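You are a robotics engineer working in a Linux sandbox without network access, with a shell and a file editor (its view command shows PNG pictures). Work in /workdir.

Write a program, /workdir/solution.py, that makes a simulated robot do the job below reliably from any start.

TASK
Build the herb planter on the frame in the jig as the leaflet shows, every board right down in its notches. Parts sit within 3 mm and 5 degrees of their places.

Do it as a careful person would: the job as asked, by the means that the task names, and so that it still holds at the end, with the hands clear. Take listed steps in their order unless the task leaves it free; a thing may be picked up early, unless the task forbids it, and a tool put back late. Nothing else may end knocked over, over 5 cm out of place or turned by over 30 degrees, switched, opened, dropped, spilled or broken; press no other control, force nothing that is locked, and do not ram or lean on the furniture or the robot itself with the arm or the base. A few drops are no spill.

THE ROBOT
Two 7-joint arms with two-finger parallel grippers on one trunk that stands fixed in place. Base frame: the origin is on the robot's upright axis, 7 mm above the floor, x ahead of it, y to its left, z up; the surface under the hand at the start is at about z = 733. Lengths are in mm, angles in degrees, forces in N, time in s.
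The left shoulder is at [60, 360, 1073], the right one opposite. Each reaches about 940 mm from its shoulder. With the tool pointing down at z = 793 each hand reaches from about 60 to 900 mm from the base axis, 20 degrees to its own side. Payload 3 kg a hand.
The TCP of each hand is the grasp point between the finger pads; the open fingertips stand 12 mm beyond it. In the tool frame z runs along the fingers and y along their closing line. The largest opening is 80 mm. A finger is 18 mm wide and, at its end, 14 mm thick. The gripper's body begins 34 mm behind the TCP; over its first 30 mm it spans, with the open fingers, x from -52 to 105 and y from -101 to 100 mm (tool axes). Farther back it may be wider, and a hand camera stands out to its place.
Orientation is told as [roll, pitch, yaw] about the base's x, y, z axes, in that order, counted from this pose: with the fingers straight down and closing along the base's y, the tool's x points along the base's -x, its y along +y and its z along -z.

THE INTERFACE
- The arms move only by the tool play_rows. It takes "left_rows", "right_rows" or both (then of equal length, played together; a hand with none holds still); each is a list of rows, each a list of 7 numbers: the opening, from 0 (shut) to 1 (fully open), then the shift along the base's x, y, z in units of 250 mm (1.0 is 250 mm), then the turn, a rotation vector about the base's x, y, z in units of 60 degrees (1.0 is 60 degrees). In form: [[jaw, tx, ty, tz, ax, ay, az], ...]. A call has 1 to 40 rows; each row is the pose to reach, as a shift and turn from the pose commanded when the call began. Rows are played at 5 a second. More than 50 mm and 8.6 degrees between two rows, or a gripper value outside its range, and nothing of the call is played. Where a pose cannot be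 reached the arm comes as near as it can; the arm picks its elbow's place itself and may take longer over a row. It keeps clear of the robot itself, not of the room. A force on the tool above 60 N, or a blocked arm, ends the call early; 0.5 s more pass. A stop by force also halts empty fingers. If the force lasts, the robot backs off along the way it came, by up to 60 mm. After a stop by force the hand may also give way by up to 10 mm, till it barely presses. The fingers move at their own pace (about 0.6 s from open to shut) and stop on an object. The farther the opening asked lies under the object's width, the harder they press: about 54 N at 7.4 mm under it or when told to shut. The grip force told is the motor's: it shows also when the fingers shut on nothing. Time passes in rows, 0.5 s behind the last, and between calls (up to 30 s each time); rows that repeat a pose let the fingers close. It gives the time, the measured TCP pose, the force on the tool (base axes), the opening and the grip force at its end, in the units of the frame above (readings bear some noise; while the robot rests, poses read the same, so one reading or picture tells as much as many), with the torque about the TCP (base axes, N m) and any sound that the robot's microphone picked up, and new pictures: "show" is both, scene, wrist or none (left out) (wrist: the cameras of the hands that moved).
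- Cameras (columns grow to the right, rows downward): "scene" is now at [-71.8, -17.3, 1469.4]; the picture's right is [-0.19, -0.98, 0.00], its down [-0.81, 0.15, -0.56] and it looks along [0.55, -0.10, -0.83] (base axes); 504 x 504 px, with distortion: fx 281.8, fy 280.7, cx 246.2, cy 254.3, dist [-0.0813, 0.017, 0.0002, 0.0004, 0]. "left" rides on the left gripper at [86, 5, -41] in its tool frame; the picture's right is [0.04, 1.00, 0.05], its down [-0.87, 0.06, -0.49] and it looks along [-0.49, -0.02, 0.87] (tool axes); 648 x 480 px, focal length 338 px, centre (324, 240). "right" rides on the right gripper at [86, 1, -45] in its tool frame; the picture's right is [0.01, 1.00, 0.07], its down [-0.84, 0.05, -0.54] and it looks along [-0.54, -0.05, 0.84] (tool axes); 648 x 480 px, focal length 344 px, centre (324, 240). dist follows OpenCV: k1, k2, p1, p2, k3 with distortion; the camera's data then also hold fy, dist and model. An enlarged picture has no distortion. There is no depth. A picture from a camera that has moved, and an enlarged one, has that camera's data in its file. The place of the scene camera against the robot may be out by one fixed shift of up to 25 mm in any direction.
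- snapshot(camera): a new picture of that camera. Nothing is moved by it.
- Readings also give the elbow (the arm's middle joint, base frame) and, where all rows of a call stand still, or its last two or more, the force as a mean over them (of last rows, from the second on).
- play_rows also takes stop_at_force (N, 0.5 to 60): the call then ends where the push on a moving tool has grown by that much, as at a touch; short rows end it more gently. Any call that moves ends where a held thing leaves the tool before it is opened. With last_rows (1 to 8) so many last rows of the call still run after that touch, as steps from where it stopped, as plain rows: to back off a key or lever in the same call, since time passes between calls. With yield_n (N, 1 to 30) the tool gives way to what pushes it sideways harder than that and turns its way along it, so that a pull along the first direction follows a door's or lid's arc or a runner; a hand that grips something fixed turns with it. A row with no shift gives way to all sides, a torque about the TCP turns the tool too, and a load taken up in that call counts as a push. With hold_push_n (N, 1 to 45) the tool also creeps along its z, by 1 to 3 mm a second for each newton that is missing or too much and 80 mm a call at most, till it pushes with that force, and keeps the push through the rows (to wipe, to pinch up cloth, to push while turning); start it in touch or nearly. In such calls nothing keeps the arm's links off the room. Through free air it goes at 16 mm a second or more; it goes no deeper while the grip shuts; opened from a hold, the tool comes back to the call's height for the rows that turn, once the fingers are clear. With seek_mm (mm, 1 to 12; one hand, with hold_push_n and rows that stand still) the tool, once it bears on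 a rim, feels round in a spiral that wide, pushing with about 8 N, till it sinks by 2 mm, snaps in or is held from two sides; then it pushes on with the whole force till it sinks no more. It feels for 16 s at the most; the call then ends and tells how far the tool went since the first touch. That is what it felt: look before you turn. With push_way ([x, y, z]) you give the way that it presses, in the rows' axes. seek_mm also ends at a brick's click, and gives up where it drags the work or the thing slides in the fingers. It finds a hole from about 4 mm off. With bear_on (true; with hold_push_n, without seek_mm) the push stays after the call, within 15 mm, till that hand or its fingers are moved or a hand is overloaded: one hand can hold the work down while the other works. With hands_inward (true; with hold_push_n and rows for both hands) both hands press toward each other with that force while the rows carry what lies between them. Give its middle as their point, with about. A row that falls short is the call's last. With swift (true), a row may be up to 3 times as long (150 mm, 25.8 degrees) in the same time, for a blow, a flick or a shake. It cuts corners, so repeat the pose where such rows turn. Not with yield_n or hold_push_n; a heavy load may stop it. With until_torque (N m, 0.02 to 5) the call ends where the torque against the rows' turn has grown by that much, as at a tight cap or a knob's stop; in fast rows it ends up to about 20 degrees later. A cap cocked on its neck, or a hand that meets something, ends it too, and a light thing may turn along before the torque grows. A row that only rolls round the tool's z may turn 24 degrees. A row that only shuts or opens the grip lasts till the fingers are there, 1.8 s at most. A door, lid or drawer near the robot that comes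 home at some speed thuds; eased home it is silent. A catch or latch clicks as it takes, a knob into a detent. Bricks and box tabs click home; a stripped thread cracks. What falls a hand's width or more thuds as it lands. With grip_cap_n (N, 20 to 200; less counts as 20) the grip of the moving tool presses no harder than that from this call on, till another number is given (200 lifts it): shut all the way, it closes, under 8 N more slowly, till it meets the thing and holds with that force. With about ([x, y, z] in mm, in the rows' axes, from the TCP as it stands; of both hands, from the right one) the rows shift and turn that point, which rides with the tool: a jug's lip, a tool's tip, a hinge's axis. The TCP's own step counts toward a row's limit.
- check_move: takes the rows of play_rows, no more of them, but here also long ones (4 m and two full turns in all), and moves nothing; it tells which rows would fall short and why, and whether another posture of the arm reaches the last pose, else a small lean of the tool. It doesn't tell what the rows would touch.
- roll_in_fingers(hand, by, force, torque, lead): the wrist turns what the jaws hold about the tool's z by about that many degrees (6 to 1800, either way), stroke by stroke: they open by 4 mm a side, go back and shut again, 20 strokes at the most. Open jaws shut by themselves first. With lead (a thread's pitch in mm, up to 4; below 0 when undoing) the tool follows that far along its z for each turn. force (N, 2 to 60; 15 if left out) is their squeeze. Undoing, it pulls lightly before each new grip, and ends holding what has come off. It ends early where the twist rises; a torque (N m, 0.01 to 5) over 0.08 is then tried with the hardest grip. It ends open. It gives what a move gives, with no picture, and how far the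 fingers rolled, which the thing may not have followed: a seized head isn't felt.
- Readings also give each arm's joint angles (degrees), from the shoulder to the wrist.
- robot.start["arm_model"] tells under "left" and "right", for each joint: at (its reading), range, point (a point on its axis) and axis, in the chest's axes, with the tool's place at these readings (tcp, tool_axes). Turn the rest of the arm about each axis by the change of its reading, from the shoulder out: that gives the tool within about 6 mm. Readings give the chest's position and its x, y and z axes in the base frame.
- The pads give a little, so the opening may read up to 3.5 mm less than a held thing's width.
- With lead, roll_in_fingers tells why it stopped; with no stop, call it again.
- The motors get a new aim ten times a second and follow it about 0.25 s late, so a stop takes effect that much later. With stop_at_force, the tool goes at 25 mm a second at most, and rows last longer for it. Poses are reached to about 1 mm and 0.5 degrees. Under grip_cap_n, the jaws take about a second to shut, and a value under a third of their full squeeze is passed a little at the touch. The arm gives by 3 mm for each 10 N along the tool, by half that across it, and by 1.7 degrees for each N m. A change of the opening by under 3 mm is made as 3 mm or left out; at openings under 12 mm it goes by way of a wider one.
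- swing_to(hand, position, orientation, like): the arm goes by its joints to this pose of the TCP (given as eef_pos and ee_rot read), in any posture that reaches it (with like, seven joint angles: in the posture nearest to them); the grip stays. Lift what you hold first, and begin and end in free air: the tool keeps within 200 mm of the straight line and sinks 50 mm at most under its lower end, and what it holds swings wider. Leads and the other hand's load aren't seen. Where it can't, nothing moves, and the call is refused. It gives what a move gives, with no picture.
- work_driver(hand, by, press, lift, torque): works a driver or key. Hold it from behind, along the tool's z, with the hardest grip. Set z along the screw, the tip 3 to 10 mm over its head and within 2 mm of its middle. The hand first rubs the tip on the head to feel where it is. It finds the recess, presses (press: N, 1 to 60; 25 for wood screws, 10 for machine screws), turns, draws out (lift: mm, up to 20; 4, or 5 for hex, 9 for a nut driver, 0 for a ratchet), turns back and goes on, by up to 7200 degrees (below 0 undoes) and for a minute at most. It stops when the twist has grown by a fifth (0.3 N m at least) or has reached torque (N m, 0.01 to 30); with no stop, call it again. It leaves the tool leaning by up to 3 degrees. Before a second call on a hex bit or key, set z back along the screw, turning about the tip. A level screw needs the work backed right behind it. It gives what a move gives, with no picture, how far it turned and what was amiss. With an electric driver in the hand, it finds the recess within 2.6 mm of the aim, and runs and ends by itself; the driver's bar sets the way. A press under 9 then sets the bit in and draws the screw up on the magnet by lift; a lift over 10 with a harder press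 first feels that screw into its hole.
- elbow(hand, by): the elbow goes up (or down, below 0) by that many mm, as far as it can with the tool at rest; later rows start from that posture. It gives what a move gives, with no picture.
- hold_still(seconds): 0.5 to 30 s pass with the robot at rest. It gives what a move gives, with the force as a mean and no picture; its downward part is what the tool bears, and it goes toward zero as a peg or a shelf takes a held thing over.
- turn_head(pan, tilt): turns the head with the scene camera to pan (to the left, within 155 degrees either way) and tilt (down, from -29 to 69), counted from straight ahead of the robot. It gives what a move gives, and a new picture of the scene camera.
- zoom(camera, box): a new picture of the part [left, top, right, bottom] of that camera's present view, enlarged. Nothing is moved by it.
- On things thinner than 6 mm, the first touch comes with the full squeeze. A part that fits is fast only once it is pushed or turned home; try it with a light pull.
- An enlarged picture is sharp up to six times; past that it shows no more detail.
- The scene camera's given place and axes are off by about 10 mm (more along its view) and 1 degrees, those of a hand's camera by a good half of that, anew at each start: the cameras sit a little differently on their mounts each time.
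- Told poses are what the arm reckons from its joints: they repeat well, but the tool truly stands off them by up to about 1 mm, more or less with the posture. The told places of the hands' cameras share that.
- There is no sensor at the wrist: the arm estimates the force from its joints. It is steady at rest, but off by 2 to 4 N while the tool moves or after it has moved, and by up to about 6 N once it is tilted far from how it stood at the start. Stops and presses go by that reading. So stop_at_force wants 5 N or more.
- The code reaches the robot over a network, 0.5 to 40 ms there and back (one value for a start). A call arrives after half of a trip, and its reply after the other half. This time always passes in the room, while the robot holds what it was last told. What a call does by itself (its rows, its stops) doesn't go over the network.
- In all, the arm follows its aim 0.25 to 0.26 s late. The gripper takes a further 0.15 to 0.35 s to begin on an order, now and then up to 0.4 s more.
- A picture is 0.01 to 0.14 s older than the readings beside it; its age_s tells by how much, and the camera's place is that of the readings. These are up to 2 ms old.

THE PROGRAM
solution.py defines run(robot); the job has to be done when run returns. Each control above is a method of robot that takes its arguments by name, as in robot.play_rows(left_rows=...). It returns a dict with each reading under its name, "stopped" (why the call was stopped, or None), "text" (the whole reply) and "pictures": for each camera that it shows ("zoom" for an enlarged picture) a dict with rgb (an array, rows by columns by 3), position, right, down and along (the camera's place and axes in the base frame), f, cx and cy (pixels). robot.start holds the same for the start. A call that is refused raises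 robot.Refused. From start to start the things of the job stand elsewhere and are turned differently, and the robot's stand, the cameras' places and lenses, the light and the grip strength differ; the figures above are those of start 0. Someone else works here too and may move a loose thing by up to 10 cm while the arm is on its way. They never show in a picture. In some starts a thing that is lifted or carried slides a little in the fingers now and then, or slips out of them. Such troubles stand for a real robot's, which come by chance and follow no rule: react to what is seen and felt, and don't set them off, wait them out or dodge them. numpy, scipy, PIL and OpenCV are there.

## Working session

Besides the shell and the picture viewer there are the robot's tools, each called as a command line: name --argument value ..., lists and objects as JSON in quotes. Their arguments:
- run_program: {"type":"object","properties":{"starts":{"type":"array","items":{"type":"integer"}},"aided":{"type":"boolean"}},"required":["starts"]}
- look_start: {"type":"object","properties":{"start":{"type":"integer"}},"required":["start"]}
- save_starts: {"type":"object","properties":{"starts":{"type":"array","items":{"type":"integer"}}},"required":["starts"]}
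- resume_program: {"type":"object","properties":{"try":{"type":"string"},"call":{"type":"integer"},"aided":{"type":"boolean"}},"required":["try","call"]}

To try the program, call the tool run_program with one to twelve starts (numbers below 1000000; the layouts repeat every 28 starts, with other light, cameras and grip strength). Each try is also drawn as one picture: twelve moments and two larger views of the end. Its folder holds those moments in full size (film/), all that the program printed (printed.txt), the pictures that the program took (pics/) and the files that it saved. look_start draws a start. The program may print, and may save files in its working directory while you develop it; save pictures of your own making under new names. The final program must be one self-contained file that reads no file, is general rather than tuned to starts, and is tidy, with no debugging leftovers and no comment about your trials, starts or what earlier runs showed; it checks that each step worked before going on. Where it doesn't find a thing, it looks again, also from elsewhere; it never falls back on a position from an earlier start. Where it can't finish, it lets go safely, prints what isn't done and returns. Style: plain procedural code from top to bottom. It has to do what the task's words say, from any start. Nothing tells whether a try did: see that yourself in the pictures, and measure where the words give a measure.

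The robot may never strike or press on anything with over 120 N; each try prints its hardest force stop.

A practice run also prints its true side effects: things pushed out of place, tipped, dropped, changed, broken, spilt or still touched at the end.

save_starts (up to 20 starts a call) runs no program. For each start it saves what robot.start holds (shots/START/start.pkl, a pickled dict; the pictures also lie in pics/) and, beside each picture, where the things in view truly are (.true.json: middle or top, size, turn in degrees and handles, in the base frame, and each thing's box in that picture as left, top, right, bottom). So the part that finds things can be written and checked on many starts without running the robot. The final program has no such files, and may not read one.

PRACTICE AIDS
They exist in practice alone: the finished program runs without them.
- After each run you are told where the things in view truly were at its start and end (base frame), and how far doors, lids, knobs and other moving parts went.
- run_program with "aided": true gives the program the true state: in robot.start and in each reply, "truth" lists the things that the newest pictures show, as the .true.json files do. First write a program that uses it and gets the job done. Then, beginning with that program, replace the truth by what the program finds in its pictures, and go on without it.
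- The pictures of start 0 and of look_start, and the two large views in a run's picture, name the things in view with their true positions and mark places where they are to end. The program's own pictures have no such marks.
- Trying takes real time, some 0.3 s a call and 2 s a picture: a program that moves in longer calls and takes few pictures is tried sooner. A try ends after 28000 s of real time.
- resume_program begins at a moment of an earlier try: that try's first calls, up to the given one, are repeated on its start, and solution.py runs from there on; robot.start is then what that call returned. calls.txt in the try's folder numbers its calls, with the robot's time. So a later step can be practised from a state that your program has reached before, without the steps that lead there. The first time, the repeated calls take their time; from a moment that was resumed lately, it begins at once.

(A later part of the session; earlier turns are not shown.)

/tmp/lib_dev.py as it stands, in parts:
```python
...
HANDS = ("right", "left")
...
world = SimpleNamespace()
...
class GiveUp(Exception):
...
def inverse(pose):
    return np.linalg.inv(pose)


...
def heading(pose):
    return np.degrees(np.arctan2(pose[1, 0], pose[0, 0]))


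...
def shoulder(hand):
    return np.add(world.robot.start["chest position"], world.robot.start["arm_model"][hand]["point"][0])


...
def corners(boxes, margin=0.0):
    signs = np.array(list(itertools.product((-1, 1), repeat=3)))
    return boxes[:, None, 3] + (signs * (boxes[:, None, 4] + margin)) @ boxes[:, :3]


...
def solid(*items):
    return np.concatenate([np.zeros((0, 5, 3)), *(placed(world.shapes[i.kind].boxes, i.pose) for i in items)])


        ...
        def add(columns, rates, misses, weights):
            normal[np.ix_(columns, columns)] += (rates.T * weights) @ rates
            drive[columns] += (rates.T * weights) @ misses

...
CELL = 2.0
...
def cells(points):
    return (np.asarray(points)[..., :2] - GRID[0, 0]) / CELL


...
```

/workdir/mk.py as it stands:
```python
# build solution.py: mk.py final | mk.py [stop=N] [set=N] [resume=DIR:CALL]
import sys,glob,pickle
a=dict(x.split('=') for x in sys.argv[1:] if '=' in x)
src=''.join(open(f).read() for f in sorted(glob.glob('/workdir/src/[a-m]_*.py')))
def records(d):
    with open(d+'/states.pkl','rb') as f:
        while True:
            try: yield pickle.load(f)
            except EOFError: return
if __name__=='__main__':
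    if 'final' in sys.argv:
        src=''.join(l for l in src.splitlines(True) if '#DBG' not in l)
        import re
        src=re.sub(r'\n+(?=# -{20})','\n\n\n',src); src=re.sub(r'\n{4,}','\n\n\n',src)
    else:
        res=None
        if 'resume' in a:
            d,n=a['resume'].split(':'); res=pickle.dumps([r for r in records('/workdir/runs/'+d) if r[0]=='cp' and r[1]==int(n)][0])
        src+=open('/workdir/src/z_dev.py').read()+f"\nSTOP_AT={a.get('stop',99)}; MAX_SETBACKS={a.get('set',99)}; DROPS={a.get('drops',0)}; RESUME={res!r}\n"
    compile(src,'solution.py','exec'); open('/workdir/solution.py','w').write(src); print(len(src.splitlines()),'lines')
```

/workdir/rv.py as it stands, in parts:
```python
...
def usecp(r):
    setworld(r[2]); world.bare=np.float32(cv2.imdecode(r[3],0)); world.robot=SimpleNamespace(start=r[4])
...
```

```bash
cd /workdir && cat > t55.py <<'E'
from rv import *
import os
rows=[]
for d in sorted(glob.glob('runs/0[23]*_start*')):
    if not os.path.exists(d+'/states.pkl'): continue
    r=next((r for r in mk.records(d) if r[0]=='cp'),None)
    if r is None or r[2]['built']: continue
    usecp(r); s=int(d.split('start')[1])
    far=sorted(((min(np.linalg.norm(p.pose[:3,3]-shoulder(h)) for h in HANDS),p) for p in world.loose),key=lambda x:-x[0])[:2]
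    rows.append((s%28,s,'jig %d %d %d z %d sc %.2f'%(*world.jig.pose[:2,3],heading(world.jig.pose),world.bench,world.scale),*['%s %d (%d %d) rel (%d %d)'%(p.kind,x,*p.pose[:2,3],*(inverse(world.jig.pose)@p.pose)[:2,3]) for x,p in far]))
seen=set()
for r in sorted(rows):
    if r[1] not in seen: print(*r); seen.add(r[1])
E
python t55.py
```

```text
0 28 jig 645 -207 -96 z 733 sc 1.06 cap 877 (866 -259) rel (28 225) slat 874 (843 -562) rel (332 234)
0 56 jig 645 -206 -96 z 733 sc 1.06 cap 877 (866 -258) rel (28 225) slat 874 (843 -562) rel (332 234)
0 140 jig 644 -206 -96 z 732 sc 1.06 cap 877 (866 -259) rel (28 225) slat 874 (843 -562) rel (332 235)
0 168 jig 645 -206 -96 z 732 sc 1.06 cap 877 (866 -258) rel (28 225) slat 874 (843 -562) rel (332 235)
1 57 jig 662 -193 -89 z 731 sc 1.07 cap 894 (875 -206) rel (13 212) slat 842 (799 -588) rel (395 136)
1 141 jig 662 -194 -89 z 731 sc 1.07 cap 893 (874 -207) rel (13 212) slat 842 (798 -589) rel (394 136)
1 169 jig 662 -193 -89 z 731 sc 1.07 cap 894 (875 -206) rel (13 213) slat 842 (799 -588) rel (395 136)
2 30 jig 692 -224 -92 z 737 sc 0.97 cap 925 (918 -253) rel (17 227) slat 918 (909 -484) rel (248 229)
2 114 jig 691 -223 -92 z 737 sc 0.96 cap 924 (918 -252) rel (17 227) slat 918 (909 -483) rel (248 229)
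2 142 jig 691 -224 -92 z 737 sc 0.96 cap 924 (917 -253) rel (17 227) slat 917 (908 -483) rel (248 229)
2 170 jig 692 -223 -92 z 737 sc 0.96 cap 925 (918 -252) rel (17 227) slat 918 (909 -483) rel (248 229)
3 31 jig 677 -111 -90 z 734 sc 0.96 cap 928 (891 -111) rel (0 213) slat 905 (902 -361) rel (250 225)
3 115 jig 677 -111 -89 z 733 sc 0.96 cap 929 (891 -111) rel (0 213) slat 906 (903 -361) rel (250 225)
3 143 jig 677 -111 -89 z 734 sc 0.96 cap 928 (891 -111) rel (0 214) slat 905 (902 -361) rel (250 225)
3 171 jig 677 -111 -89 z 734 sc 0.96 cap 928 (890 -111) rel (0 213) slat 905 (902 -360) rel (249 225)
4 32 jig 717 -185 -100 z 747 sc 0.97 cap 944 (927 -163) rel (-59 202) slat 913 (859 -666) rel (448 226)
4 116 jig 716 -185 -100 z 747 sc 0.96 cap 943 (926 -163) rel (-59 202) slat 912 (858 -666) rel (447 226)
4 144 jig 716 -185 -100 z 747 sc 0.97 cap 943 (926 -164) rel (-59 202) slat 912 (858 -667) rel (448 227)
4 172 jig 716 -185 -100 z 747 sc 0.96 cap 943 (926 -163) rel (-59 202) slat 913 (859 -666) rel (447 226)
5 61 jig 673 -102 -96 z 741 sc 0.99 cap 909 (882 142) rel (-267 178) slat 903 (897 -469) rel (337 264)
5 117 jig 673 -102 -96 z 742 sc 0.99 cap 909 (882 142) rel (-267 178) slat 904 (897 -468) rel (337 264)
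5 145 jig 673 -103 -96 z 741 sc 0.99 cap 909 (881 142) rel (-267 178) slat 903 (896 -469) rel (337 264)
5 173 jig 673 -103 -96 z 741 sc 0.99 cap 909 (881 141) rel (-267 178) slat 903 (896 -469) rel (337 264)
6 34 jig 642 -107 -94 z 732 sc 1.01 cap 921 (878 -95) rel (-30 233) cap 857 (806 -99) rel (-20 162)
6 118 jig 643 -106 -94 z 732 sc 1.01 cap 922 (878 -94) rel (-30 233) cap 858 (806 -98) rel (-20 162)
6 146 jig 643 -106 -94 z 732 sc 1.01 cap 922 (878 -94) rel (-30 233) cap 858 (806 -98) rel (-20 162)
6 174 jig 643 -106 -94 z 733 sc 1.01 cap 923 (879 -94) rel (-30 234) cap 858 (807 -98) rel (-20 162)
7 35 jig 674 -323 -104 z 750 sc 1.01 slat 920 (857 -694) rel (312 270) cap 875 (876 -385) rel (8 210)
7 119 jig 673 -324 -104 z 749 sc 1.01 slat 920 (856 -695) rel (312 270) cap 874 (875 -386) rel (8 210)
7 147 jig 673 -324 -104 z 749 sc 1.01 slat 920 (856 -695) rel (312 270) cap 875 (875 -386) rel (8 210)
7 175 jig 673 -324 -104 z 749 sc 1.01 slat 920 (856 -695) rel (312 271) cap 874 (875 -386) rel (8 211)
8 36 jig 651 -134 -96 z 737 sc 0.96 cap 892 (868 -172) rel (14 219) cap 842 (810 -162) rel (11 161)
8 120 jig 490 -854 -6 z 738 sc 0.96 slat 724 (627 -672) rel (115 194) long 622 (577 -504) rel (48 356)
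8 148 jig 650 -134 -96 z 738 sc 0.96 cap 891 (867 -171) rel (14 219) cap 841 (810 -162) rel (10 161)
8 176 jig 651 -134 -96 z 738 sc 0.96 cap 891 (868 -172) rel (14 219) cap 842 (811 -162) rel (11 161)
9 37 jig 658 -194 -87 z 735 sc 0.97 cap 906 (854 -76) rel (-108 201) slat 881 (876 -382) rel (198 208)
9 65 jig 659 -195 -87 z 735 sc 0.97 cap 906 (855 -76) rel (-108 201) slat 881 (877 -383) rel (198 208)
9 121 jig 659 -195 -87 z 734 sc 0.97 cap 906 (855 -76) rel (-108 202) slat 882 (877 -383) rel (198 208)
9 149 jig 659 -194 -87 z 735 sc 0.97 cap 906 (855 -76) rel (-108 201) slat 882 (877 -382) rel (198 208)
9 177 jig 658 -195 -87 z 734 sc 0.97 cap 906 (854 -76) rel (-108 201) slat 881 (877 -383) rel (198 208)
10 38 jig 668 50 -84 z 732 sc 0.98 cap 935 (868 26) rel (42 196) slat 917 (903 -216) rel (287 209)
10 66 jig 668 50 -84 z 732 sc 0.98 cap 936 (868 26) rel (41 197) slat 918 (904 -216) rel (287 209)
10 122 jig 668 50 -84 z 732 sc 0.98 cap 935 (868 27) rel (42 197) slat 918 (903 -215) rel (287 209)
10 150 jig 668 50 -84 z 733 sc 0.98 cap 935 (868 26) rel (42 196) slat 917 (903 -216) rel (287 209)
10 178 jig 667 50 -84 z 733 sc 0.97 cap 934 (867 26) rel (42 196) slat 917 (902 -216) rel (286 209)
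11 39 jig 697 -221 -103 z 741 sc 0.96 cap 911 (908 -281) rel (9 219) long 902 (897 270) rel (-524 81)
11 67 jig 696 -221 -103 z 741 sc 0.96 cap 910 (907 -282) rel (9 219) long 901 (896 269) rel (-524 81)
11 95 jig 696 -221 -103 z 742 sc 0.95 cap 910 (907 -281) rel (9 219) long 901 (896 268) rel (-523 81)
11 123 jig 697 -221 -103 z 742 sc 0.96 cap 911 (908 -281) rel (9 219) long 902 (897 269) rel (-524 81)
11 151 jig 697 -221 -103 z 742 sc 0.95 cap 911 (908 -281) rel (9 219) long 902 (897 269) rel (-524 81)
11 179 jig 696 -221 -103 z 741 sc 0.95 cap 910 (908 -281) rel (9 219) long 901 (896 269) rel (-524 81)
12 40 jig 673 -93 -97 z 747 sc 0.96 cap 921 (878 -82) rel (-37 201) cap 852 (815 -126) rel (13 145)
12 68 jig 673 -94 -97 z 746 sc 0.96 cap 921 (878 -81) rel (-38 201) cap 853 (816 -126) rel (13 145)
12 124 jig 672 -94 -97 z 746 sc 0.96 cap 920 (878 -83) rel (-38 202) cap 852 (815 -127) rel (13 145)
12 152 jig 672 -94 -97 z 746 sc 0.96 cap 921 (878 -82) rel (-38 202) cap 852 (815 -126) rel (13 145)
12 180 jig 673 -94 -97 z 747 sc 0.96 cap 920 (878 -82) rel (-38 201) cap 852 (815 -126) rel (13 145)
13 97 jig 655 -71 -91 z 732 sc 0.92 slat 931 (927 -417) rel (340 278) cap 914 (874 -109) rel (33 219)
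13 125 jig 656 -72 -91 z 733 sc 0.92 slat 933 (929 -417) rel (340 279) cap 915 (875 -109) rel (33 219)
13 153 jig 655 -72 -91 z 733 sc 0.92 slat 931 (928 -417) rel (339 279) cap 914 (874 -109) rel (33 219)
13 181 jig 656 -72 -91 z 734 sc 0.92 slat 931 (928 -416) rel (339 278) cap 914 (874 -109) rel (32 219)
14 42 jig 657 -222 -90 z 733 sc 0.96 slat 921 (915 -445) rel (222 257) cap 894 (876 -202) rel (-20 218)
14 126 jig 656 -222 -89 z 735 sc 0.96 slat 919 (913 -443) rel (221 257) cap 893 (874 -201) rel (-20 218)
14 154 jig 657 -222 -89 z 735 sc 0.96 slat 920 (914 -444) rel (221 257) cap 893 (875 -202) rel (-20 218)
15 43 jig 690 -123 -90 z 746 sc 1.08 cap 933 (902 -113) rel (-13 211) cap 883 (840 -93) rel (-32 149)
15 71 jig 690 -123 -90 z 748 sc 1.08 cap 933 (902 -113) rel (-13 211) cap 883 (840 -93) rel (-32 148)
15 127 jig 690 -122 -90 z 748 sc 1.08 cap 933 (902 -112) rel (-13 211) cap 883 (839 -92) rel (-32 148)
15 155 jig 690 -123 -90 z 748 sc 1.08 cap 933 (902 -112) rel (-13 211) cap 883 (840 -92) rel (-32 148)
16 44 jig 632 -186 -92 z 733 sc 1.00 cap 880 (840 -123) rel (-72 205) slat 834 (819 -453) rel (258 200)
16 72 jig 631 -186 -92 z 733 sc 1.00 cap 880 (840 -124) rel (-72 205) slat 834 (819 -454) rel (258 200)
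16 128 jig 632 -186 -92 z 733 sc 1.00 cap 879 (840 -124) rel (-72 205) slat 834 (819 -454) rel (258 200)
16 156 jig 631 -186 -92 z 733 sc 1.00 cap 879 (840 -124) rel (-72 205) slat 833 (819 -454) rel (258 200)
17 45 jig 684 -144 -94 z 734 sc 0.94 slat 942 (940 -424) rel (257 278) cap 933 (890 -92) rel (-69 200)
17 73 jig 684 -145 -94 z 733 sc 0.94 slat 943 (940 -424) rel (257 278) cap 933 (890 -92) rel (-69 200)
17 129 jig 684 -144 -94 z 733 sc 0.94 slat 943 (940 -423) rel (256 278) cap 933 (890 -91) rel (-69 200)
17 157 jig 684 -144 -94 z 733 sc 0.94 slat 943 (940 -424) rel (257 278) cap 933 (890 -91) rel (-69 201)
17 185 jig 684 -144 -94 z 734 sc 0.94 slat 942 (940 -424) rel (257 278) cap 933 (890 -92) rel (-69 200)
18 46 jig 668 -93 -86 z 745 sc 0.94 slat 935 (938 -377) rel (300 252) cap 910 (878 -124) rel (44 208)
18 74 jig 668 -93 -86 z 745 sc 0.94 slat 935 (939 -377) rel (301 252) cap 910 (879 -124) rel (44 208)
18 130 jig 667 -93 -86 z 745 sc 0.94 slat 935 (938 -377) rel (300 251) cap 909 (878 -123) rel (44 208)
18 158 jig 667 -93 -86 z 745 sc 0.94 slat 935 (938 -377) rel (300 252) cap 909 (878 -124) rel (44 208)
18 186 jig 667 -94 -86 z 745 sc 0.94 slat 935 (939 -378) rel (301 252) cap 910 (879 -124) rel (44 208)
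19 47 jig 692 -113 -98 z 731 sc 0.96 cap 908 (882 -165) rel (24 195) long 869 (790 27) rel (-153 76)
19 131 jig 692 -113 -98 z 732 sc 0.96 cap 907 (882 -165) rel (24 194) long 868 (789 27) rel (-153 75)
19 159 jig 692 -113 -98 z 732 sc 0.96 cap 907 (881 -165) rel (24 194) long 867 (789 27) rel (-153 75)
19 187 jig 692 -113 -98 z 733 sc 0.96 cap 907 (881 -164) rel (24 194) long 867 (788 28) rel (-153 75)
21 21 jig 674 -53 -95 z 749 sc 1.05 slat 932 (937 -394) rel (312 294) cap 932 (889 -74) rel (0 215)
22 22 jig 666 -182 -96 z 730 sc 0.98 slat 935 (908 -566) rel (354 283) cap 904 (887 -211) rel (3 222)
```

run_program --starts '[20,23,24,25,26,27]' --aided true

```text
start 20: the program ran to its end; ended at 85 s after 58 calls; force stops 0; side effects: none; picture: runs/032_start20/film.png
truly, at the start (base frame, mm): floor slat middle [808.0, -430.0, 756.0], turned -150.0 degrees; floor slat middle [788.0, -302.0, 756.0], turned -95.0 degrees; floor slat middle [767.0, -520.0, 756.0], turned 151.0 degrees; long notched board middle [789.0, 55.0, 768.0], turned -6.0 degrees; long notched board middle [725.0, 112.0, 768.0], turned -12.0 degrees; short notched board middle [659.0, -269.0, 768.0], turned -7.0 degrees; short notched board middle [647.0, -318.0, 768.0], turned 2.0 degrees; long notched board middle [538.0, 10.0, 768.0], turned -92.0 degrees; long notched board middle [605.0, 273.0, 768.0], turned -1.0 degrees; short notched board middle [617.0, -357.0, 768.0], turned -2.0 degrees; short notched board middle [637.0, -410.0, 755.0], turned 168.0 degrees; long notched board middle [786.0, 311.0, 768.0], turned 168.0 degrees; long notched board middle [756.0, 426.0, 768.0], turned 8.0 degrees; short notched board middle [531.0, -464.0, 755.0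], turned -12.0 degrees; short notched board middle [504.0, -600.0, 755.0], turned 128.0 degrees; dowelled strip middle [674.0, 206.0, 765.0], turned 14.0 degrees
truly, at the end (base frame, mm): floor slat middle [808.0, -430.0, 756.0], turned -150.0 degrees; floor slat middle [788.0, -302.0, 756.0], turned -95.0 degrees; floor slat middle [767.0, -520.0, 756.0], turned 151.0 degrees; long notched board middle [789.0, 55.0, 768.0], turned -6.0 degrees; long notched board middle [725.0, 112.0, 768.0], turned -12.0 degrees; short notched board middle [659.0, -269.0, 768.0], turned -7.0 degrees; short notched board middle [647.0, -318.0, 768.0], turned 2.0 degrees; long notched board middle [538.0, 10.0, 768.0], turned -92.0 degrees; long notched board middle [605.0, 273.0, 768.0], turned -1.0 degrees; short notched board middle [617.0, -357.0, 768.0], turned -2.0 degrees; short notched board middle [637.0, -410.0, 755.0], turned 168.0 degrees; long notched board middle [786.0, 311.0, 768.0], turned 168.0 degrees; long notched board middle [756.0, 426.0, 768.0], turned 8.0 degrees; short notched board middle [531.0, -464.0, 755.0], turned -12.0 degrees; short notched board middle [504.0, -600.0, 755.0], turned 128.0 degrees; dowelled strip middle [674.0, 206.0, 765.0], turned 14.0 degrees

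start 23: the program ran to its end; ended at 78 s after 60 calls; force stops 0; side effects: none; picture: runs/032_start23/film.png
truly, at the start (base frame, mm): floor slat middle [779.0, -392.0, 742.0], turned 1.0 degrees; floor slat middle [908.0, -529.0, 742.0], turned -169.0 degrees; floor slat middle [801.0, -603.0, 742.0], turned -133.0 degrees; long notched board middle [681.0, -9.0, 753.0], turned -10.0 degrees; long notched board middle [669.0, 48.0, 753.0], turned -3.0 degrees; short notched board middle [587.0, -333.0, 741.0], turned -3.0 degrees; short notched board middle [424.0, -46.0, 753.0], turned -141.0 degrees; long notched board middle [581.0, -479.0, 753.0], turned -7.0 degrees; long notched board middle [692.0, 129.0, 753.0], turned -4.0 degrees; short notched board middle [368.0, -317.0, 753.0], turned -92.0 degrees; short notched board middle [594.0, -510.0, 753.0], turned -7.0 degrees; long notched board middle [697.0, 197.0, 753.0], turned 10.0 degrees; long notched board middle [649.0, 333.0, 741.0], turned 1.0 degrees; short notched board middle [589.0, -556.0, 753.0], turned -2.0 degrees; short notched board middle [439.0, -592.0, 741.0], turned -103.0 degrees; dowelled strip middle [598.0, -387.0, 751.0], turned -9.0 degrees
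truly, at the end (base frame, mm): floor slat middle [779.0, -392.0, 742.0], turned 1.0 degrees; floor slat middle [908.0, -529.0, 742.0], turned -169.0 degrees; floor slat middle [801.0, -603.0, 742.0], turned -133.0 degrees; long notched board middle [681.0, -9.0, 753.0], turned -10.0 degrees; long notched board middle [669.0, 48.0, 753.0], turned -3.0 degrees; short notched board middle [587.0, -333.0, 741.0], turned -3.0 degrees; short notched board middle [424.0, -46.0, 753.0], turned -141.0 degrees; long notched board middle [581.0, -479.0, 753.0], turned -7.0 degrees; long notched board middle [692.0, 129.0, 753.0], turned -4.0 degrees; short notched board middle [368.0, -317.0, 753.0], turned -92.0 degrees; short notched board middle [594.0, -510.0, 753.0], turned -7.0 degrees; long notched board middle [697.0, 197.0, 753.0], turned 10.0 degrees; long notched board middle [649.0, 333.0, 741.0], turned 1.0 degrees; short notched board middle [589.0, -556.0, 753.0], turned -2.0 degrees; short notched board middle [439.0, -592.0, 741.0], turned -103.0 degrees; dowelled strip middle [598.0, -387.0, 751.0], turned -9.0 degrees

start 24: the program ran to its end; ended at 80 s after 59 calls; force stops 0; side effects: none; picture: runs/032_start24/film.png
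truly, at the start (base frame, mm): floor slat middle [732.0, -665.0, 743.0], turned 33.0 degrees; floor slat middle [786.0, -433.0, 743.0], turned 137.0 degrees; floor slat middle [878.0, -544.0, 743.0], turned -78.0 degrees; long notched board middle [711.0, -4.0, 755.0], turned 7.0 degrees; long notched board middle [465.0, -417.0, 755.0], turned -87.0 degrees; short notched board middle [615.0, -371.0, 755.0], turned -4.0 degrees; short notched board middle [610.0, -425.0, 755.0], turned 1.0 degrees; long notched board middle [622.0, -461.0, 755.0], turned 0.0 degrees; long notched board middle [683.0, -531.0, 755.0], turned 11.0 degrees; short notched board middle [680.0, 99.0, 755.0], turned 5.0 degrees; short notched board middle [643.0, 32.0, 755.0], turned 176.0 degrees; long notched board middle [662.0, 137.0, 755.0], turned -178.0 degrees; long notched board middle [741.0, 338.0, 742.0], turned 16.0 degrees; short notched board middle [373.0, -141.0, 755.0], turned -82.0 degrees; short notched board middle [516.0, -672.0, 742.0], turned 156.0 degrees; dowelled strip middle [641.0, 188.0, 752.0], turned -179.0 degrees
truly, at the end (base frame, mm): floor slat middle [732.0, -665.0, 743.0], turned 33.0 degrees; floor slat middle [786.0, -433.0, 743.0], turned 137.0 degrees; floor slat middle [878.0, -544.0, 743.0], turned -78.0 degrees; long notched board middle [711.0, -4.0, 755.0], turned 7.0 degrees; long notched board middle [465.0, -417.0, 755.0], turned -87.0 degrees; short notched board middle [615.0, -371.0, 755.0], turned -4.0 degrees; short notched board middle [610.0, -425.0, 755.0], turned 1.0 degrees; long notched board middle [622.0, -461.0, 755.0], turned 0.0 degrees; long notched board middle [683.0, -531.0, 755.0], turned 11.0 degrees; short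 notched board middle [680.0, 99.0, 755.0], turned 5.0 degrees; short notched board middle [643.0, 32.0, 755.0], turned 176.0 degrees; long notched board middle [662.0, 137.0, 755.0], turned -178.0 degrees; long notched board middle [741.0, 338.0, 742.0], turned 16.0 degrees; short notched board middle [373.0, -141.0, 755.0], turned -82.0 degrees; short notched board middle [516.0, -672.0, 742.0], turned 156.0 degrees; dowelled strip middle [641.0, 188.0, 752.0], turned -179.0 degrees

start 25: the program ran to its end; ended at 71 s after 51 calls; force stops 0; side effects: none; picture: runs/032_start25/film.png
truly, at the start (base frame, mm): floor slat middle [840.0, -391.0, 757.0], turned -105.0 degrees; floor slat middle [933.0, -475.0, 757.0], turned 62.0 degrees; floor slat middle [919.0, -313.0, 757.0], turned -81.0 degrees; long notched board middle [749.0, 64.0, 768.0], turned -5.0 degrees; long notched board middle [725.0, 216.0, 768.0], turned -8.0 degrees; short notched board middle [680.0, -285.0, 768.0], turned 5.0 degrees; short notched board middle [684.0, -358.0, 768.0], turned -6.0 degrees; long notched board middle [708.0, 158.0, 768.0], turned 8.0 degrees; long notched board middle [433.0, 90.0, 768.0], turned -159.0 degrees; short notched board middle [506.0, -356.0, 756.0], turned 38.0 degrees; short notched board middle [711.0, -404.0, 768.0], turned -6.0 degrees; long notched board middle [733.0, 281.0, 768.0], turned -14.0 degrees; long notched board middle [687.0, 414.0, 756.0], turned -1.0 degrees; short notched board middle [716.0, 109.0, 768.0], turned -6.0 degrees; short notched board middle [665.0, -630.0, 756.0], turned -126.0 degrees; dowelled strip middle [449.0, -178.0, 766.0], turned -87.0 degrees
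truly, at the end (base frame, mm): floor slat middle [840.0, -391.0, 757.0], turned -105.0 degrees; floor slat middle [933.0, -475.0, 757.0], turned 62.0 degrees; floor slat middle [919.0, -313.0, 757.0], turned -81.0 degrees; long notched board middle [749.0, 64.0, 768.0], turned -5.0 degrees; long notched board middle [725.0, 216.0, 768.0], turned -8.0 degrees; short notched board middle [680.0, -285.0, 768.0], turned 5.0 degrees; short notched board middle [684.0, -358.0, 768.0], turned -6.0 degrees; long notched board middle [708.0, 158.0, 768.0], turned 8.0 degrees; long notched board middle [433.0, 90.0, 768.0], turned -159.0 degrees; short notched board middle [506.0, -356.0, 756.0], turned 38.0 degrees; short notched board middle [711.0, -404.0, 768.0], turned -6.0 degrees; long notched board middle [733.0, 281.0, 768.0], turned -14.0 degrees; long notched board middle [687.0, 414.0, 756.0], turned -1.0 degrees; short notched board middle [716.0, 109.0, 768.0], turned -6.0 degrees; short notched board middle [665.0, -630.0, 756.0], turned -126.0 degrees; dowelled strip middle [449.0, -178.0, 766.0], turned -87.0 degrees

start 26: the program ran to its end; ended at 76 s after 56 calls; force stops 0; side effects: none; picture: runs/032_start26/film.png
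truly, at the start (base frame, mm): floor slat middle [809.0, -369.0, 744.0], turned 19.0 degrees; floor slat middle [689.0, -707.0, 744.0], turned -70.0 degrees; floor slat middle [807.0, -590.0, 744.0], turned -134.0 degrees; long notched board middle [747.0, -10.0, 743.0], turned -173.0 degrees; long notched board middle [635.0, 48.0, 755.0], turned 4.0 degrees; short notched board middle [627.0, -444.0, 755.0], turned -180.0 degrees; short notched board middle [640.0, -408.0, 755.0], turned 5.0 degrees; long notched board middle [677.0, 92.0, 755.0], turned 2.0 degrees; long notched board middle [639.0, 132.0, 755.0], turned 10.0 degrees; short notched board middle [465.0, -424.0, 755.0], turned -102.0 degrees; short notched board middle [632.0, -520.0, 743.0], turned 1.0 degrees; long notched board middle [642.0, 186.0, 743.0], turned 4.0 degrees; long notched board middle [771.0, 298.0, 743.0], turned 11.0 degrees; short notched board middle [404.0, -133.0, 755.0], turned -122.0 degrees; short notched board middle [567.0, -663.0, 743.0], turned -35.0 degrees; dowelled strip middle [634.0, -582.0, 752.0], turned -11.0 degrees
truly, at the end (base frame, mm): floor slat middle [809.0, -369.0, 744.0], turned 19.0 degrees; floor slat middle [689.0, -707.0, 744.0], turned -70.0 degrees; floor slat middle [807.0, -590.0, 744.0], turned -134.0 degrees; long notched board middle [747.0, -10.0, 743.0], turned -173.0 degrees; long notched board middle [635.0, 48.0, 755.0], turned 4.0 degrees; short notched board middle [627.0, -444.0, 755.0], turned -180.0 degrees; short notched board middle [640.0, -408.0, 755.0], turned 5.0 degrees; long notched board middle [677.0, 92.0, 755.0], turned 2.0 degrees; long notched board middle [639.0, 132.0, 755.0], turned 10.0 degrees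; short notched board middle [465.0, -424.0, 755.0], turned -102.0 degrees; short notched board middle [632.0, -520.0, 743.0], turned 1.0 degrees; long notched board middle [642.0, 186.0, 743.0], turned 4.0 degrees; long notched board middle [771.0, 298.0, 743.0], turned 11.0 degrees; short notched board middle [404.0, -133.0, 755.0], turned -122.0 degrees; short notched board middle [567.0, -663.0, 743.0], turned -35.0 degrees; dowelled strip middle [634.0, -582.0, 752.0], turned -11.0 degrees

start 27: the program ran to its end; ended at 76 s after 56 calls; force stops 0; side effects: none; picture: runs/032_start27/film.png
truly, at the start (base frame, mm): floor slat middle [887.0, -413.0, 746.0], turned -83.0 degrees; floor slat middle [792.0, -634.0, 746.0], turned 89.0 degrees; floor slat middle [878.0, -273.0, 746.0], turned 168.0 degrees; long notched board middle [417.0, -62.0, 758.0], turned -10.0 degrees; long notched board middle [722.0, 118.0, 758.0], turned 3.0 degrees; short notched board middle [621.0, -297.0, 745.0], turned -3.0 degrees; short notched board middle [401.0, -177.0, 758.0], turned -136.0 degrees; long notched board middle [617.0, 148.0, 758.0], turned 8.0 degrees; long notched board middle [663.0, -547.0, 758.0], turned -1.0 degrees; short notched board middle [650.0, 76.0, 758.0], turned -3.0 degrees; short notched board middle [720.0, -468.0, 758.0], turned -18.0 degrees; long notched board middle [637.0, 262.0, 758.0], turned 5.0 degrees; long notched board middle [659.0, -413.0, 758.0], turned -12.0 degrees; short notched board middle [432.0, -393.0, 745.0], turned 73.0 degrees; short notched board middle [602.0, 196.0, 758.0], turned 10.0 degrees; dowelled strip middle [565.0, 393.0, 756.0], turned 161.0 degrees
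truly, at the end (base frame, mm): floor slat middle [887.0, -413.0, 746.0], turned -83.0 degrees; floor slat middle [792.0, -634.0, 746.0], turned 89.0 degrees; floor slat middle [878.0, -273.0, 746.0], turned 168.0 degrees; long notched board middle [417.0, -62.0, 758.0], turned -10.0 degrees; long notched board middle [722.0, 118.0, 758.0], turned 3.0 degrees; short notched board middle [621.0, -297.0, 745.0], turned -3.0 degrees; short notched board middle [401.0, -177.0, 758.0], turned -136.0 degrees; long notched board middle [617.0, 148.0, 758.0], turned 8.0 degrees; long notched board middle [663.0, -547.0, 758.0], turned -1.0 degrees; short notched board middle [650.0, 76.0, 758.0], turned -3.0 degrees; short notched board middle [720.0, -468.0, 758.0], turned -18.0 degrees; long notched board middle [637.0, 262.0, 758.0], turned 5.0 degrees; long notched board middle [659.0, -413.0, 758.0], turned -12.0 degrees; short notched board middle [432.0, -393.0, 745.0], turned 73.0 degrees; short notched board middle [602.0, 196.0, 758.0], turned 10.0 degrees; dowelled strip middle [565.0, 393.0, 756.0], turned 161.0 degrees
```

```bash
cd /workdir && grep -n "GRID\b" src/*.py | head; grep -n "^def cells" -A6 src/*.py;  grep -n "^def sample" -A8 src/*.py; grep -n "def wood_near_jig" -A10 src/*.py; for s in 181 185 186 175 170; do grep -h -A7 "SLIDE" runs/02[79]_start$s/log.txt | head -30 | cut -c1-170; done
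```

```text
src/f_find.py:5:GRID = np.stack(np.meshgrid(np.arange(150, 1250, CELL), np.arange(-1100, 1100, CELL)), axis=-1)
src/f_find.py:11:    return (np.asarray(points)[..., :2] - GRID[0, 0]) / CELL
src/f_find.py:16:    local = (GRID - item.pose[:2, 3]) @ item.pose[:2, :2]
src/f_find.py:22:    points = np.dstack([GRID, np.full(GRID.shape[:2], world.bench + height)])
src/f_find.py:23:    least = np.full(GRID.shape[:2], np.nan, np.float32)
src/f_find.py:48:    patches = [GRID[box][labels[box] == n + 1] for n, box in enumerate(ndimage.find_objects(labels))]
src/f_find.py:68:            best[n] = max(best[n], (top, *(to_map @ (*spot, 1) * CELL + GRID[0, 0]), yaw))
src/i_act.py:134:        world.bare[np.linalg.norm(GRID - tool[:2, 3], axis=2) < 60] = 0
src/f_find.py:10:def cells(points):
src/f_find.py-11-    return (np.asarray(points)[..., :2] - GRID[0, 0]) / CELL
src/f_find.py-12-
src/f_find.py-13-
src/f_find.py-14-def around(item, x0, x1, y0, y1):
src/f_find.py-15-    """The map's cells within these bounds in the item's own axes."""
src/f_find.py-16-    local = (GRID - item.pose[:2, 3]) @ item.pose[:2, :2]
src/d_camera.py:38:def sample(image, pixels, outside=0.0):
src/d_camera.py-39-    pixels = np.clip(pixels, -9999, 9999).astype(np.float32)
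src/d_camera.py-40-    flat = pixels.ndim == 2
src/d_camera.py-41-    values = cv2.remap(image, pixels[None] if flat else pixels, None, cv2.INTER_LINEAR, borderValue=(outside,) * 4)
src/d_camera.py-42-    return values[0] if flat else values
src/d_camera.py-43-
src/d_camera.py-44-
src/d_camera.py-45-def silhouette(view, boxes, margin=0.0):
src/d_camera.py-46-    mask = np.zeros(view.rgb.shape[:2], np.uint8)
src/f_find.py:35:def wood_near_jig(views):
src/f_find.py-36-    return np.where(around(world.jig, -660, 660, -395, 420), wood_map(views), 0)
src/f_find.py-37-
src/f_find.py-38-
src/f_find.py-39-def erase(wood, item):
src/f_find.py-40-    outline = cv2.convexHull(cells(corners(solid(item), 2.0)).reshape(-1, 2).round().astype(np.int32))
src/f_find.py-41-    cv2.fillConvexPoly(wood, outline, -1.0)
src/f_find.py-42-
src/f_find.py-43-
src/f_find.py-44-def blobs(mask, width):
src/f_find.py-45-    """The places of the mask's patches that are at least this wide, largest first."""
  73  141.6 SLIDE right cap [ 874.05 -108.73  764.03] [ 0.57 -0.3  -0.77] [-77.27 -20.71   0.  ]
  79  152.9 confirm cap [-0.16  0.19  0.   -0.   -0.   -0.05] 0.83 False
  81  156.4 feel [ 0.81  0.24  5.27 -0.07 -0.3   0.1 ] [0.8, 0.6, 7.9] None
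  82  160.6 slid [ 2.09  0.75  6.4  -0.1  -0.51  0.16] [2.7, 2.3, 12.6] None
  84  162.3 confirm cap [-0.99 -0.06  0.01 -0.   -0.   -1.74] 0.84 False
  84  162.3 --- checkpoint 0 elbows [-139.9, 320.0, 1327.8] [343.0, -264.0, 1204.1]
  84  162.3 PICK right slat 2 [ 821.33 -285.52  741.66] grip [-0.    0.   14.15] jaw 46.93 cost 5.5 True
  87  169.2 confirm slat [-0.21  0.05  0.    0.   -0.    0.05] 0.77 False
  49   69.8 SLIDE right cap [ 897.58 -175.93  764.25] [ 0.54 -0.35 -0.77] [-35.   -60.62   0.  ]
  52  104.8 confirm cap [ 0. -0.  0.  0.  0.  0.] 0.0 False
  52  104.8 SETBACK things are not where they were
 105  166.8 loose [3, 6, 6, 2, 2] [0.82 0.82 0.82] 0.85 0
 105  166.8 --- checkpoint 0 elbows [-145.9, 357.1, 1326.0] [-144.1, -345.1, 1326.9]
 105  166.8 SLIDE right cap [889.49 -92.27 764.25] [ 0.63 -0.14 -0.77] [-34.64 -20.     0.  ]
 108  186.4 confirm cap [-0.29  0.35 -0.   -0.   -0.    0.04] 0.83 False
 110  189.9 feel [ 1.1   0.12  4.15  0.03 -0.21  0.05] [1.0, 0.4, 7.2] None
 111  192.4 slid [ 1.94  2.22  6.9   0.14 -0.44  0.18] [1.2, 6.1, 9.4] None
 113  194.1 confirm cap [-2.23 -0.55 -0.01  0.   -0.    1.1 ] 0.78 False
 113  194.1 --- checkpoint 0 elbows [-146.1, 356.8, 1327.1] [368.1, -284.0, 1149.9]
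 113  194.1 SLIDE right cap [ 854.35 -110.04  764.23] [ 0.57 -0.3  -0.77] [ -0. -80.   0.]
 115  197.6 confirm cap [ 0.21  0.28 -0.    0.    0.    0.01] 0.76 False
 117  201.3 feel [ 0.85 -0.13  4.27 -0.01 -0.34 -0.21] [-1.6, -0.2, 7.7] None
 118  205.4 slid [ 2.25  0.17  6.7  -0.19 -0.35 -0.04] [-0.1, 0.9, 10.5] None
 120  207.1 confirm cap [-2.16 -0.37 -0.    0.   -0.   -0.75] 0.81 False
 120  207.1 --- checkpoint 0 elbows [-145.9, 357.1, 1327.0] [366.0, -296.0, 1168.0]
 120  207.1 PICK right slat 2 [ 842.45 -360.8   741.78] grip [ 0.    0.   14.16] jaw 53.49 cost 5.41 True
 123  213.6 confirm slat [-0.82  0.16 -0.   -0.    0.   -0.03] 0.72 False
  57   80.9 SLIDE right cap [ 878.3  -124.    775.63] [ 0.56 -0.31 -0.77] [-20.71 -77.27   0.  ]
  60  107.0 confirm cap [-0.41  0.04  0.   -0.   -0.    0.03] 0.74 False
  62  110.6 feel [ 1.21  0.76  5.76  0.17 -0.32  0.07] [0.0, -1.0, 5.3] None
  63  114.7 slid [ 1.72  2.43  6.6   0.19 -0.45  0.24] [3.4, 3.8, 7.8] None
  65  116.4 confirm cap [-1.38 -2.31  0.01 -0.   -0.   -0.18] 0.8 False
  65  116.4 --- checkpoint 0 elbows [-142.8, 338.0, 1326.9] [368.2, -314.0, 1173.1]
  65  116.4 PICK right slat 2 [ 804.16 -287.4   753.11] grip [ 0.    0.   14.16] jaw 47.7 cost 5.18 True
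  69  122.6 confirm slat [ 0.25  0.49  0.    0.   -0.    0.1 ] 0.63 False
  59   76.1 SLIDE right cap [ 874.87 -385.58  780.86] [ 0.44 -0.47 -0.77] [ -0. -30.   0.]
  62  103.1 confirm cap [-0.57  0.13 -0.   -0.    0.   -0.02] 0.78 False
  64  106.8 feel [ 0.8   0.15  4.65 -0.04 -0.25 -0.  ] [-1.7, -0.2, 7.7] None
  65  108.9 slid [ 1.6   3.05  7.    0.06 -0.36  0.23] [-0.5, 4.4, 11.0] None
  67  110.6 confirm cap [-1.54 -2.03 -0.    0.   -0.   -0.41] 0.81 False
  67  110.6 --- checkpoint 0 elbows [-144.9, 353.9, 1327.1] [370.0, -389.0, 1172.1]
  67  110.6 PICK right cap 2 [ 874.92 -415.03  757.77] grip [-102.38    0.13   29.34] jaw 37.67 cost 11.33 False
  72  119.0 confirm cap [ 0.13 -0.47 -0.    0.   -0.   -0.03] 0.8 False
  54   74.7 SLIDE right slat [ 901.32 -466.47  767.41] [ 0.39 -0.51 -0.77] [-48.3   12.94   0.  ]
  57  101.5 confirm slat [ 0.03  0.24  0.   -0.    0.   -0.12] 0.73 False
  59  105.3 feel [ 1.02  0.01  4.79 -0.19 -0.24  0.03] [-2.8, -1.8, 3.9] None
  60  108.2 slid [ 2.41  0.07  6.8  -0.16 -0.61 -0.01] [3.9, -2.2, 10.7] None
  62  110.0 confirm slat [-22.89 -17.81   0.    -0.     0.     7.55] 0.17 True
  62  110.0 SETBACK things are not where they were
  65  117.6 WOUND right [-19.9, 15.8, 46.5, 108.2, 8.3, 79.6, 22.3] [ 527.38  -98.4  1036.14] [548.33  81.62 -59.56]
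 107  166.4 loose [3, 6, 6, 2, 2] [0.81 0.81 0.81] 0.86 0
--
 107  166.4 SLIDE right cap [ 914.01 -298.24  767.41] [ 0.49 -0.42 -0.77] [-35.36 -35.36   0.  ]
 110  185.8 confirm cap [ 0.03 -0.17 -0.   -0.    0.   -0.08] 0.65 False
 112  189.6 feel [ 1.72 -0.1   4.79  0.05 -0.18  0.11] [-0.9, -1.8, 6.4] None
 113  192.5 slid [ 2.08  2.06  6.9   0.04 -0.3   0.17] [3.3, 0.2, 11.0] None
 115  194.3 confirm cap [ 8.9   3.58 -0.01 -0.    0.   -1.53] 0.63 False
 115  194.3 --- checkpoint 0 elbows [-148.9, 410.1, 1318.9] [373.1, -335.0, 1161.9]
 115  194.3 SLIDE right cap [ 893.47 -282.03  767.4 ] [ 0.49 -0.41 -0.77] [-15.   -25.98   0.  ]
 117  197.6 confirm cap [-0.06  0.02 -0.    0.   -0.   -0.02] 0.78 False
 119  201.2 feel [ 0.88  0.31  4.6  -0.06 -0.08 -0.09] [-1.5, -1.9, 5.9] None
 120  203.3 slid [ 2.28  1.79  6.9  -0.01 -0.25  0.04] [1.2, -0.1, 10.9] None
 122  205.1 confirm cap [ 6.04  7.22 -0.01  0.    0.   -0.22] 0.65 False
 122  205.1 --- checkpoint 0 elbows [-148.9, 410.1, 1318.9] [372.9, -322.9, 1159.2]
 122  205.1 SLIDE right cap [ 886.75 -298.96  767.39] [ 0.49 -0.42 -0.77] [-7.07 -7.07  0.  ]
 124  208.3 confirm cap [ 0.59 -0.03 -0.    0.   -0.    0.  ] 0.73 False
 126  212.1 feel [ 1.05  0.5   4.61 -0.02 -0.38  0.11] [-1.6, -1.3, 7.6] None
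 127  213.4 slid [ 2.12  2.77  7.1   0.03 -0.55  0.24] [1.3, 3.1, 11.6] None
 129  215.2 confirm cap [ 4.03  3.62 -0.01  0.   -0.   -0.04] 0.63 False
 129  215.2 --- checkpoint 0 elbows [-148.9, 410.1, 1318.9] [373.0, -319.0, 1156.1]
 129  215.2 SLIDE right cap [ 886.43 -299.68  767.38] [ 0.49 -0.42 -0.77] [-7.07 -7.07  0.  ]
 131  216.7 confirm cap [ 0.11  0.25 -0.    0.    0.    0.03] 0.66 False
 133  220.4 feel [ 1.16  0.23  4.52  0.05 -0.18 -0.04] [0.7, -1.4, 6.9] None
```

```bash
cd /workdir && cat > lay.py <<'E'
# collects one surveyed state for each layout
from rv import *
import os
L={}
for d in sorted(glob.glob('runs/029_start*')+glob.glob('runs/027_start*')+glob.glob('runs/026_start*')+glob.glob('runs/03[12]_start*')):
    if not os.path.exists(d+'/states.pkl'): continue
    r=next((r for r in mk.records(d) if r[0]=='cp'),None)
    if r is None or r[2]['built'] or len(r[2]['loose'])<19: continue
    L[int(d.split('start')[1])%28]=r
pickle.dump(L,open('layouts.pkl','wb')); print(sorted(L))
ims=[]
for k in sorted(L):
    usecp(L[k]); im=np.dstack([np.uint8(world.bare>0)*60]*3)
    for it in world.fixed+world.loose:
        c={'slat':(255,255,0),'cap':(255,80,80),'strip':(255,150,255)}.get(it.kind,(200,200,200))
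        cv2.polylines(im,[cv2.convexHull(cells(corners(solid(it))).reshape(-1,2).round().astype(np.int32))],True,c,2)
    for h in HANDS: cv2.circle(im,tuple(cells(shoulder(h)).astype(int)),int(np.sqrt(940**2-(1073-world.bench-8)**2)/CELL),(0,200,0),2)
    im=np.ascontiguousarray(im.transpose(1,0,2)[::-1,::-1][100:500,200:1000]); im=cv2.resize(im,None,fx=.5,fy=.5,interpolation=cv2.INTER_AREA); cv2.putText(im,str(k),(5,20),0,.6,(255,255,255)); ims.append(im)
Image.fromarray(np.vstack([np.hstack(ims[i:i+4]) for i in range(0,28,4)])).save('/tmp/lay.png')
E
python lay.py
```

```text
[0, 1, 2, 3, 4, 5, 6, 7, 8, 9, 10, 11, 12, 13, 14, 15, 16, 17, 18, 19, 20, 21, 22, 23, 24, 25, 26, 27]
```

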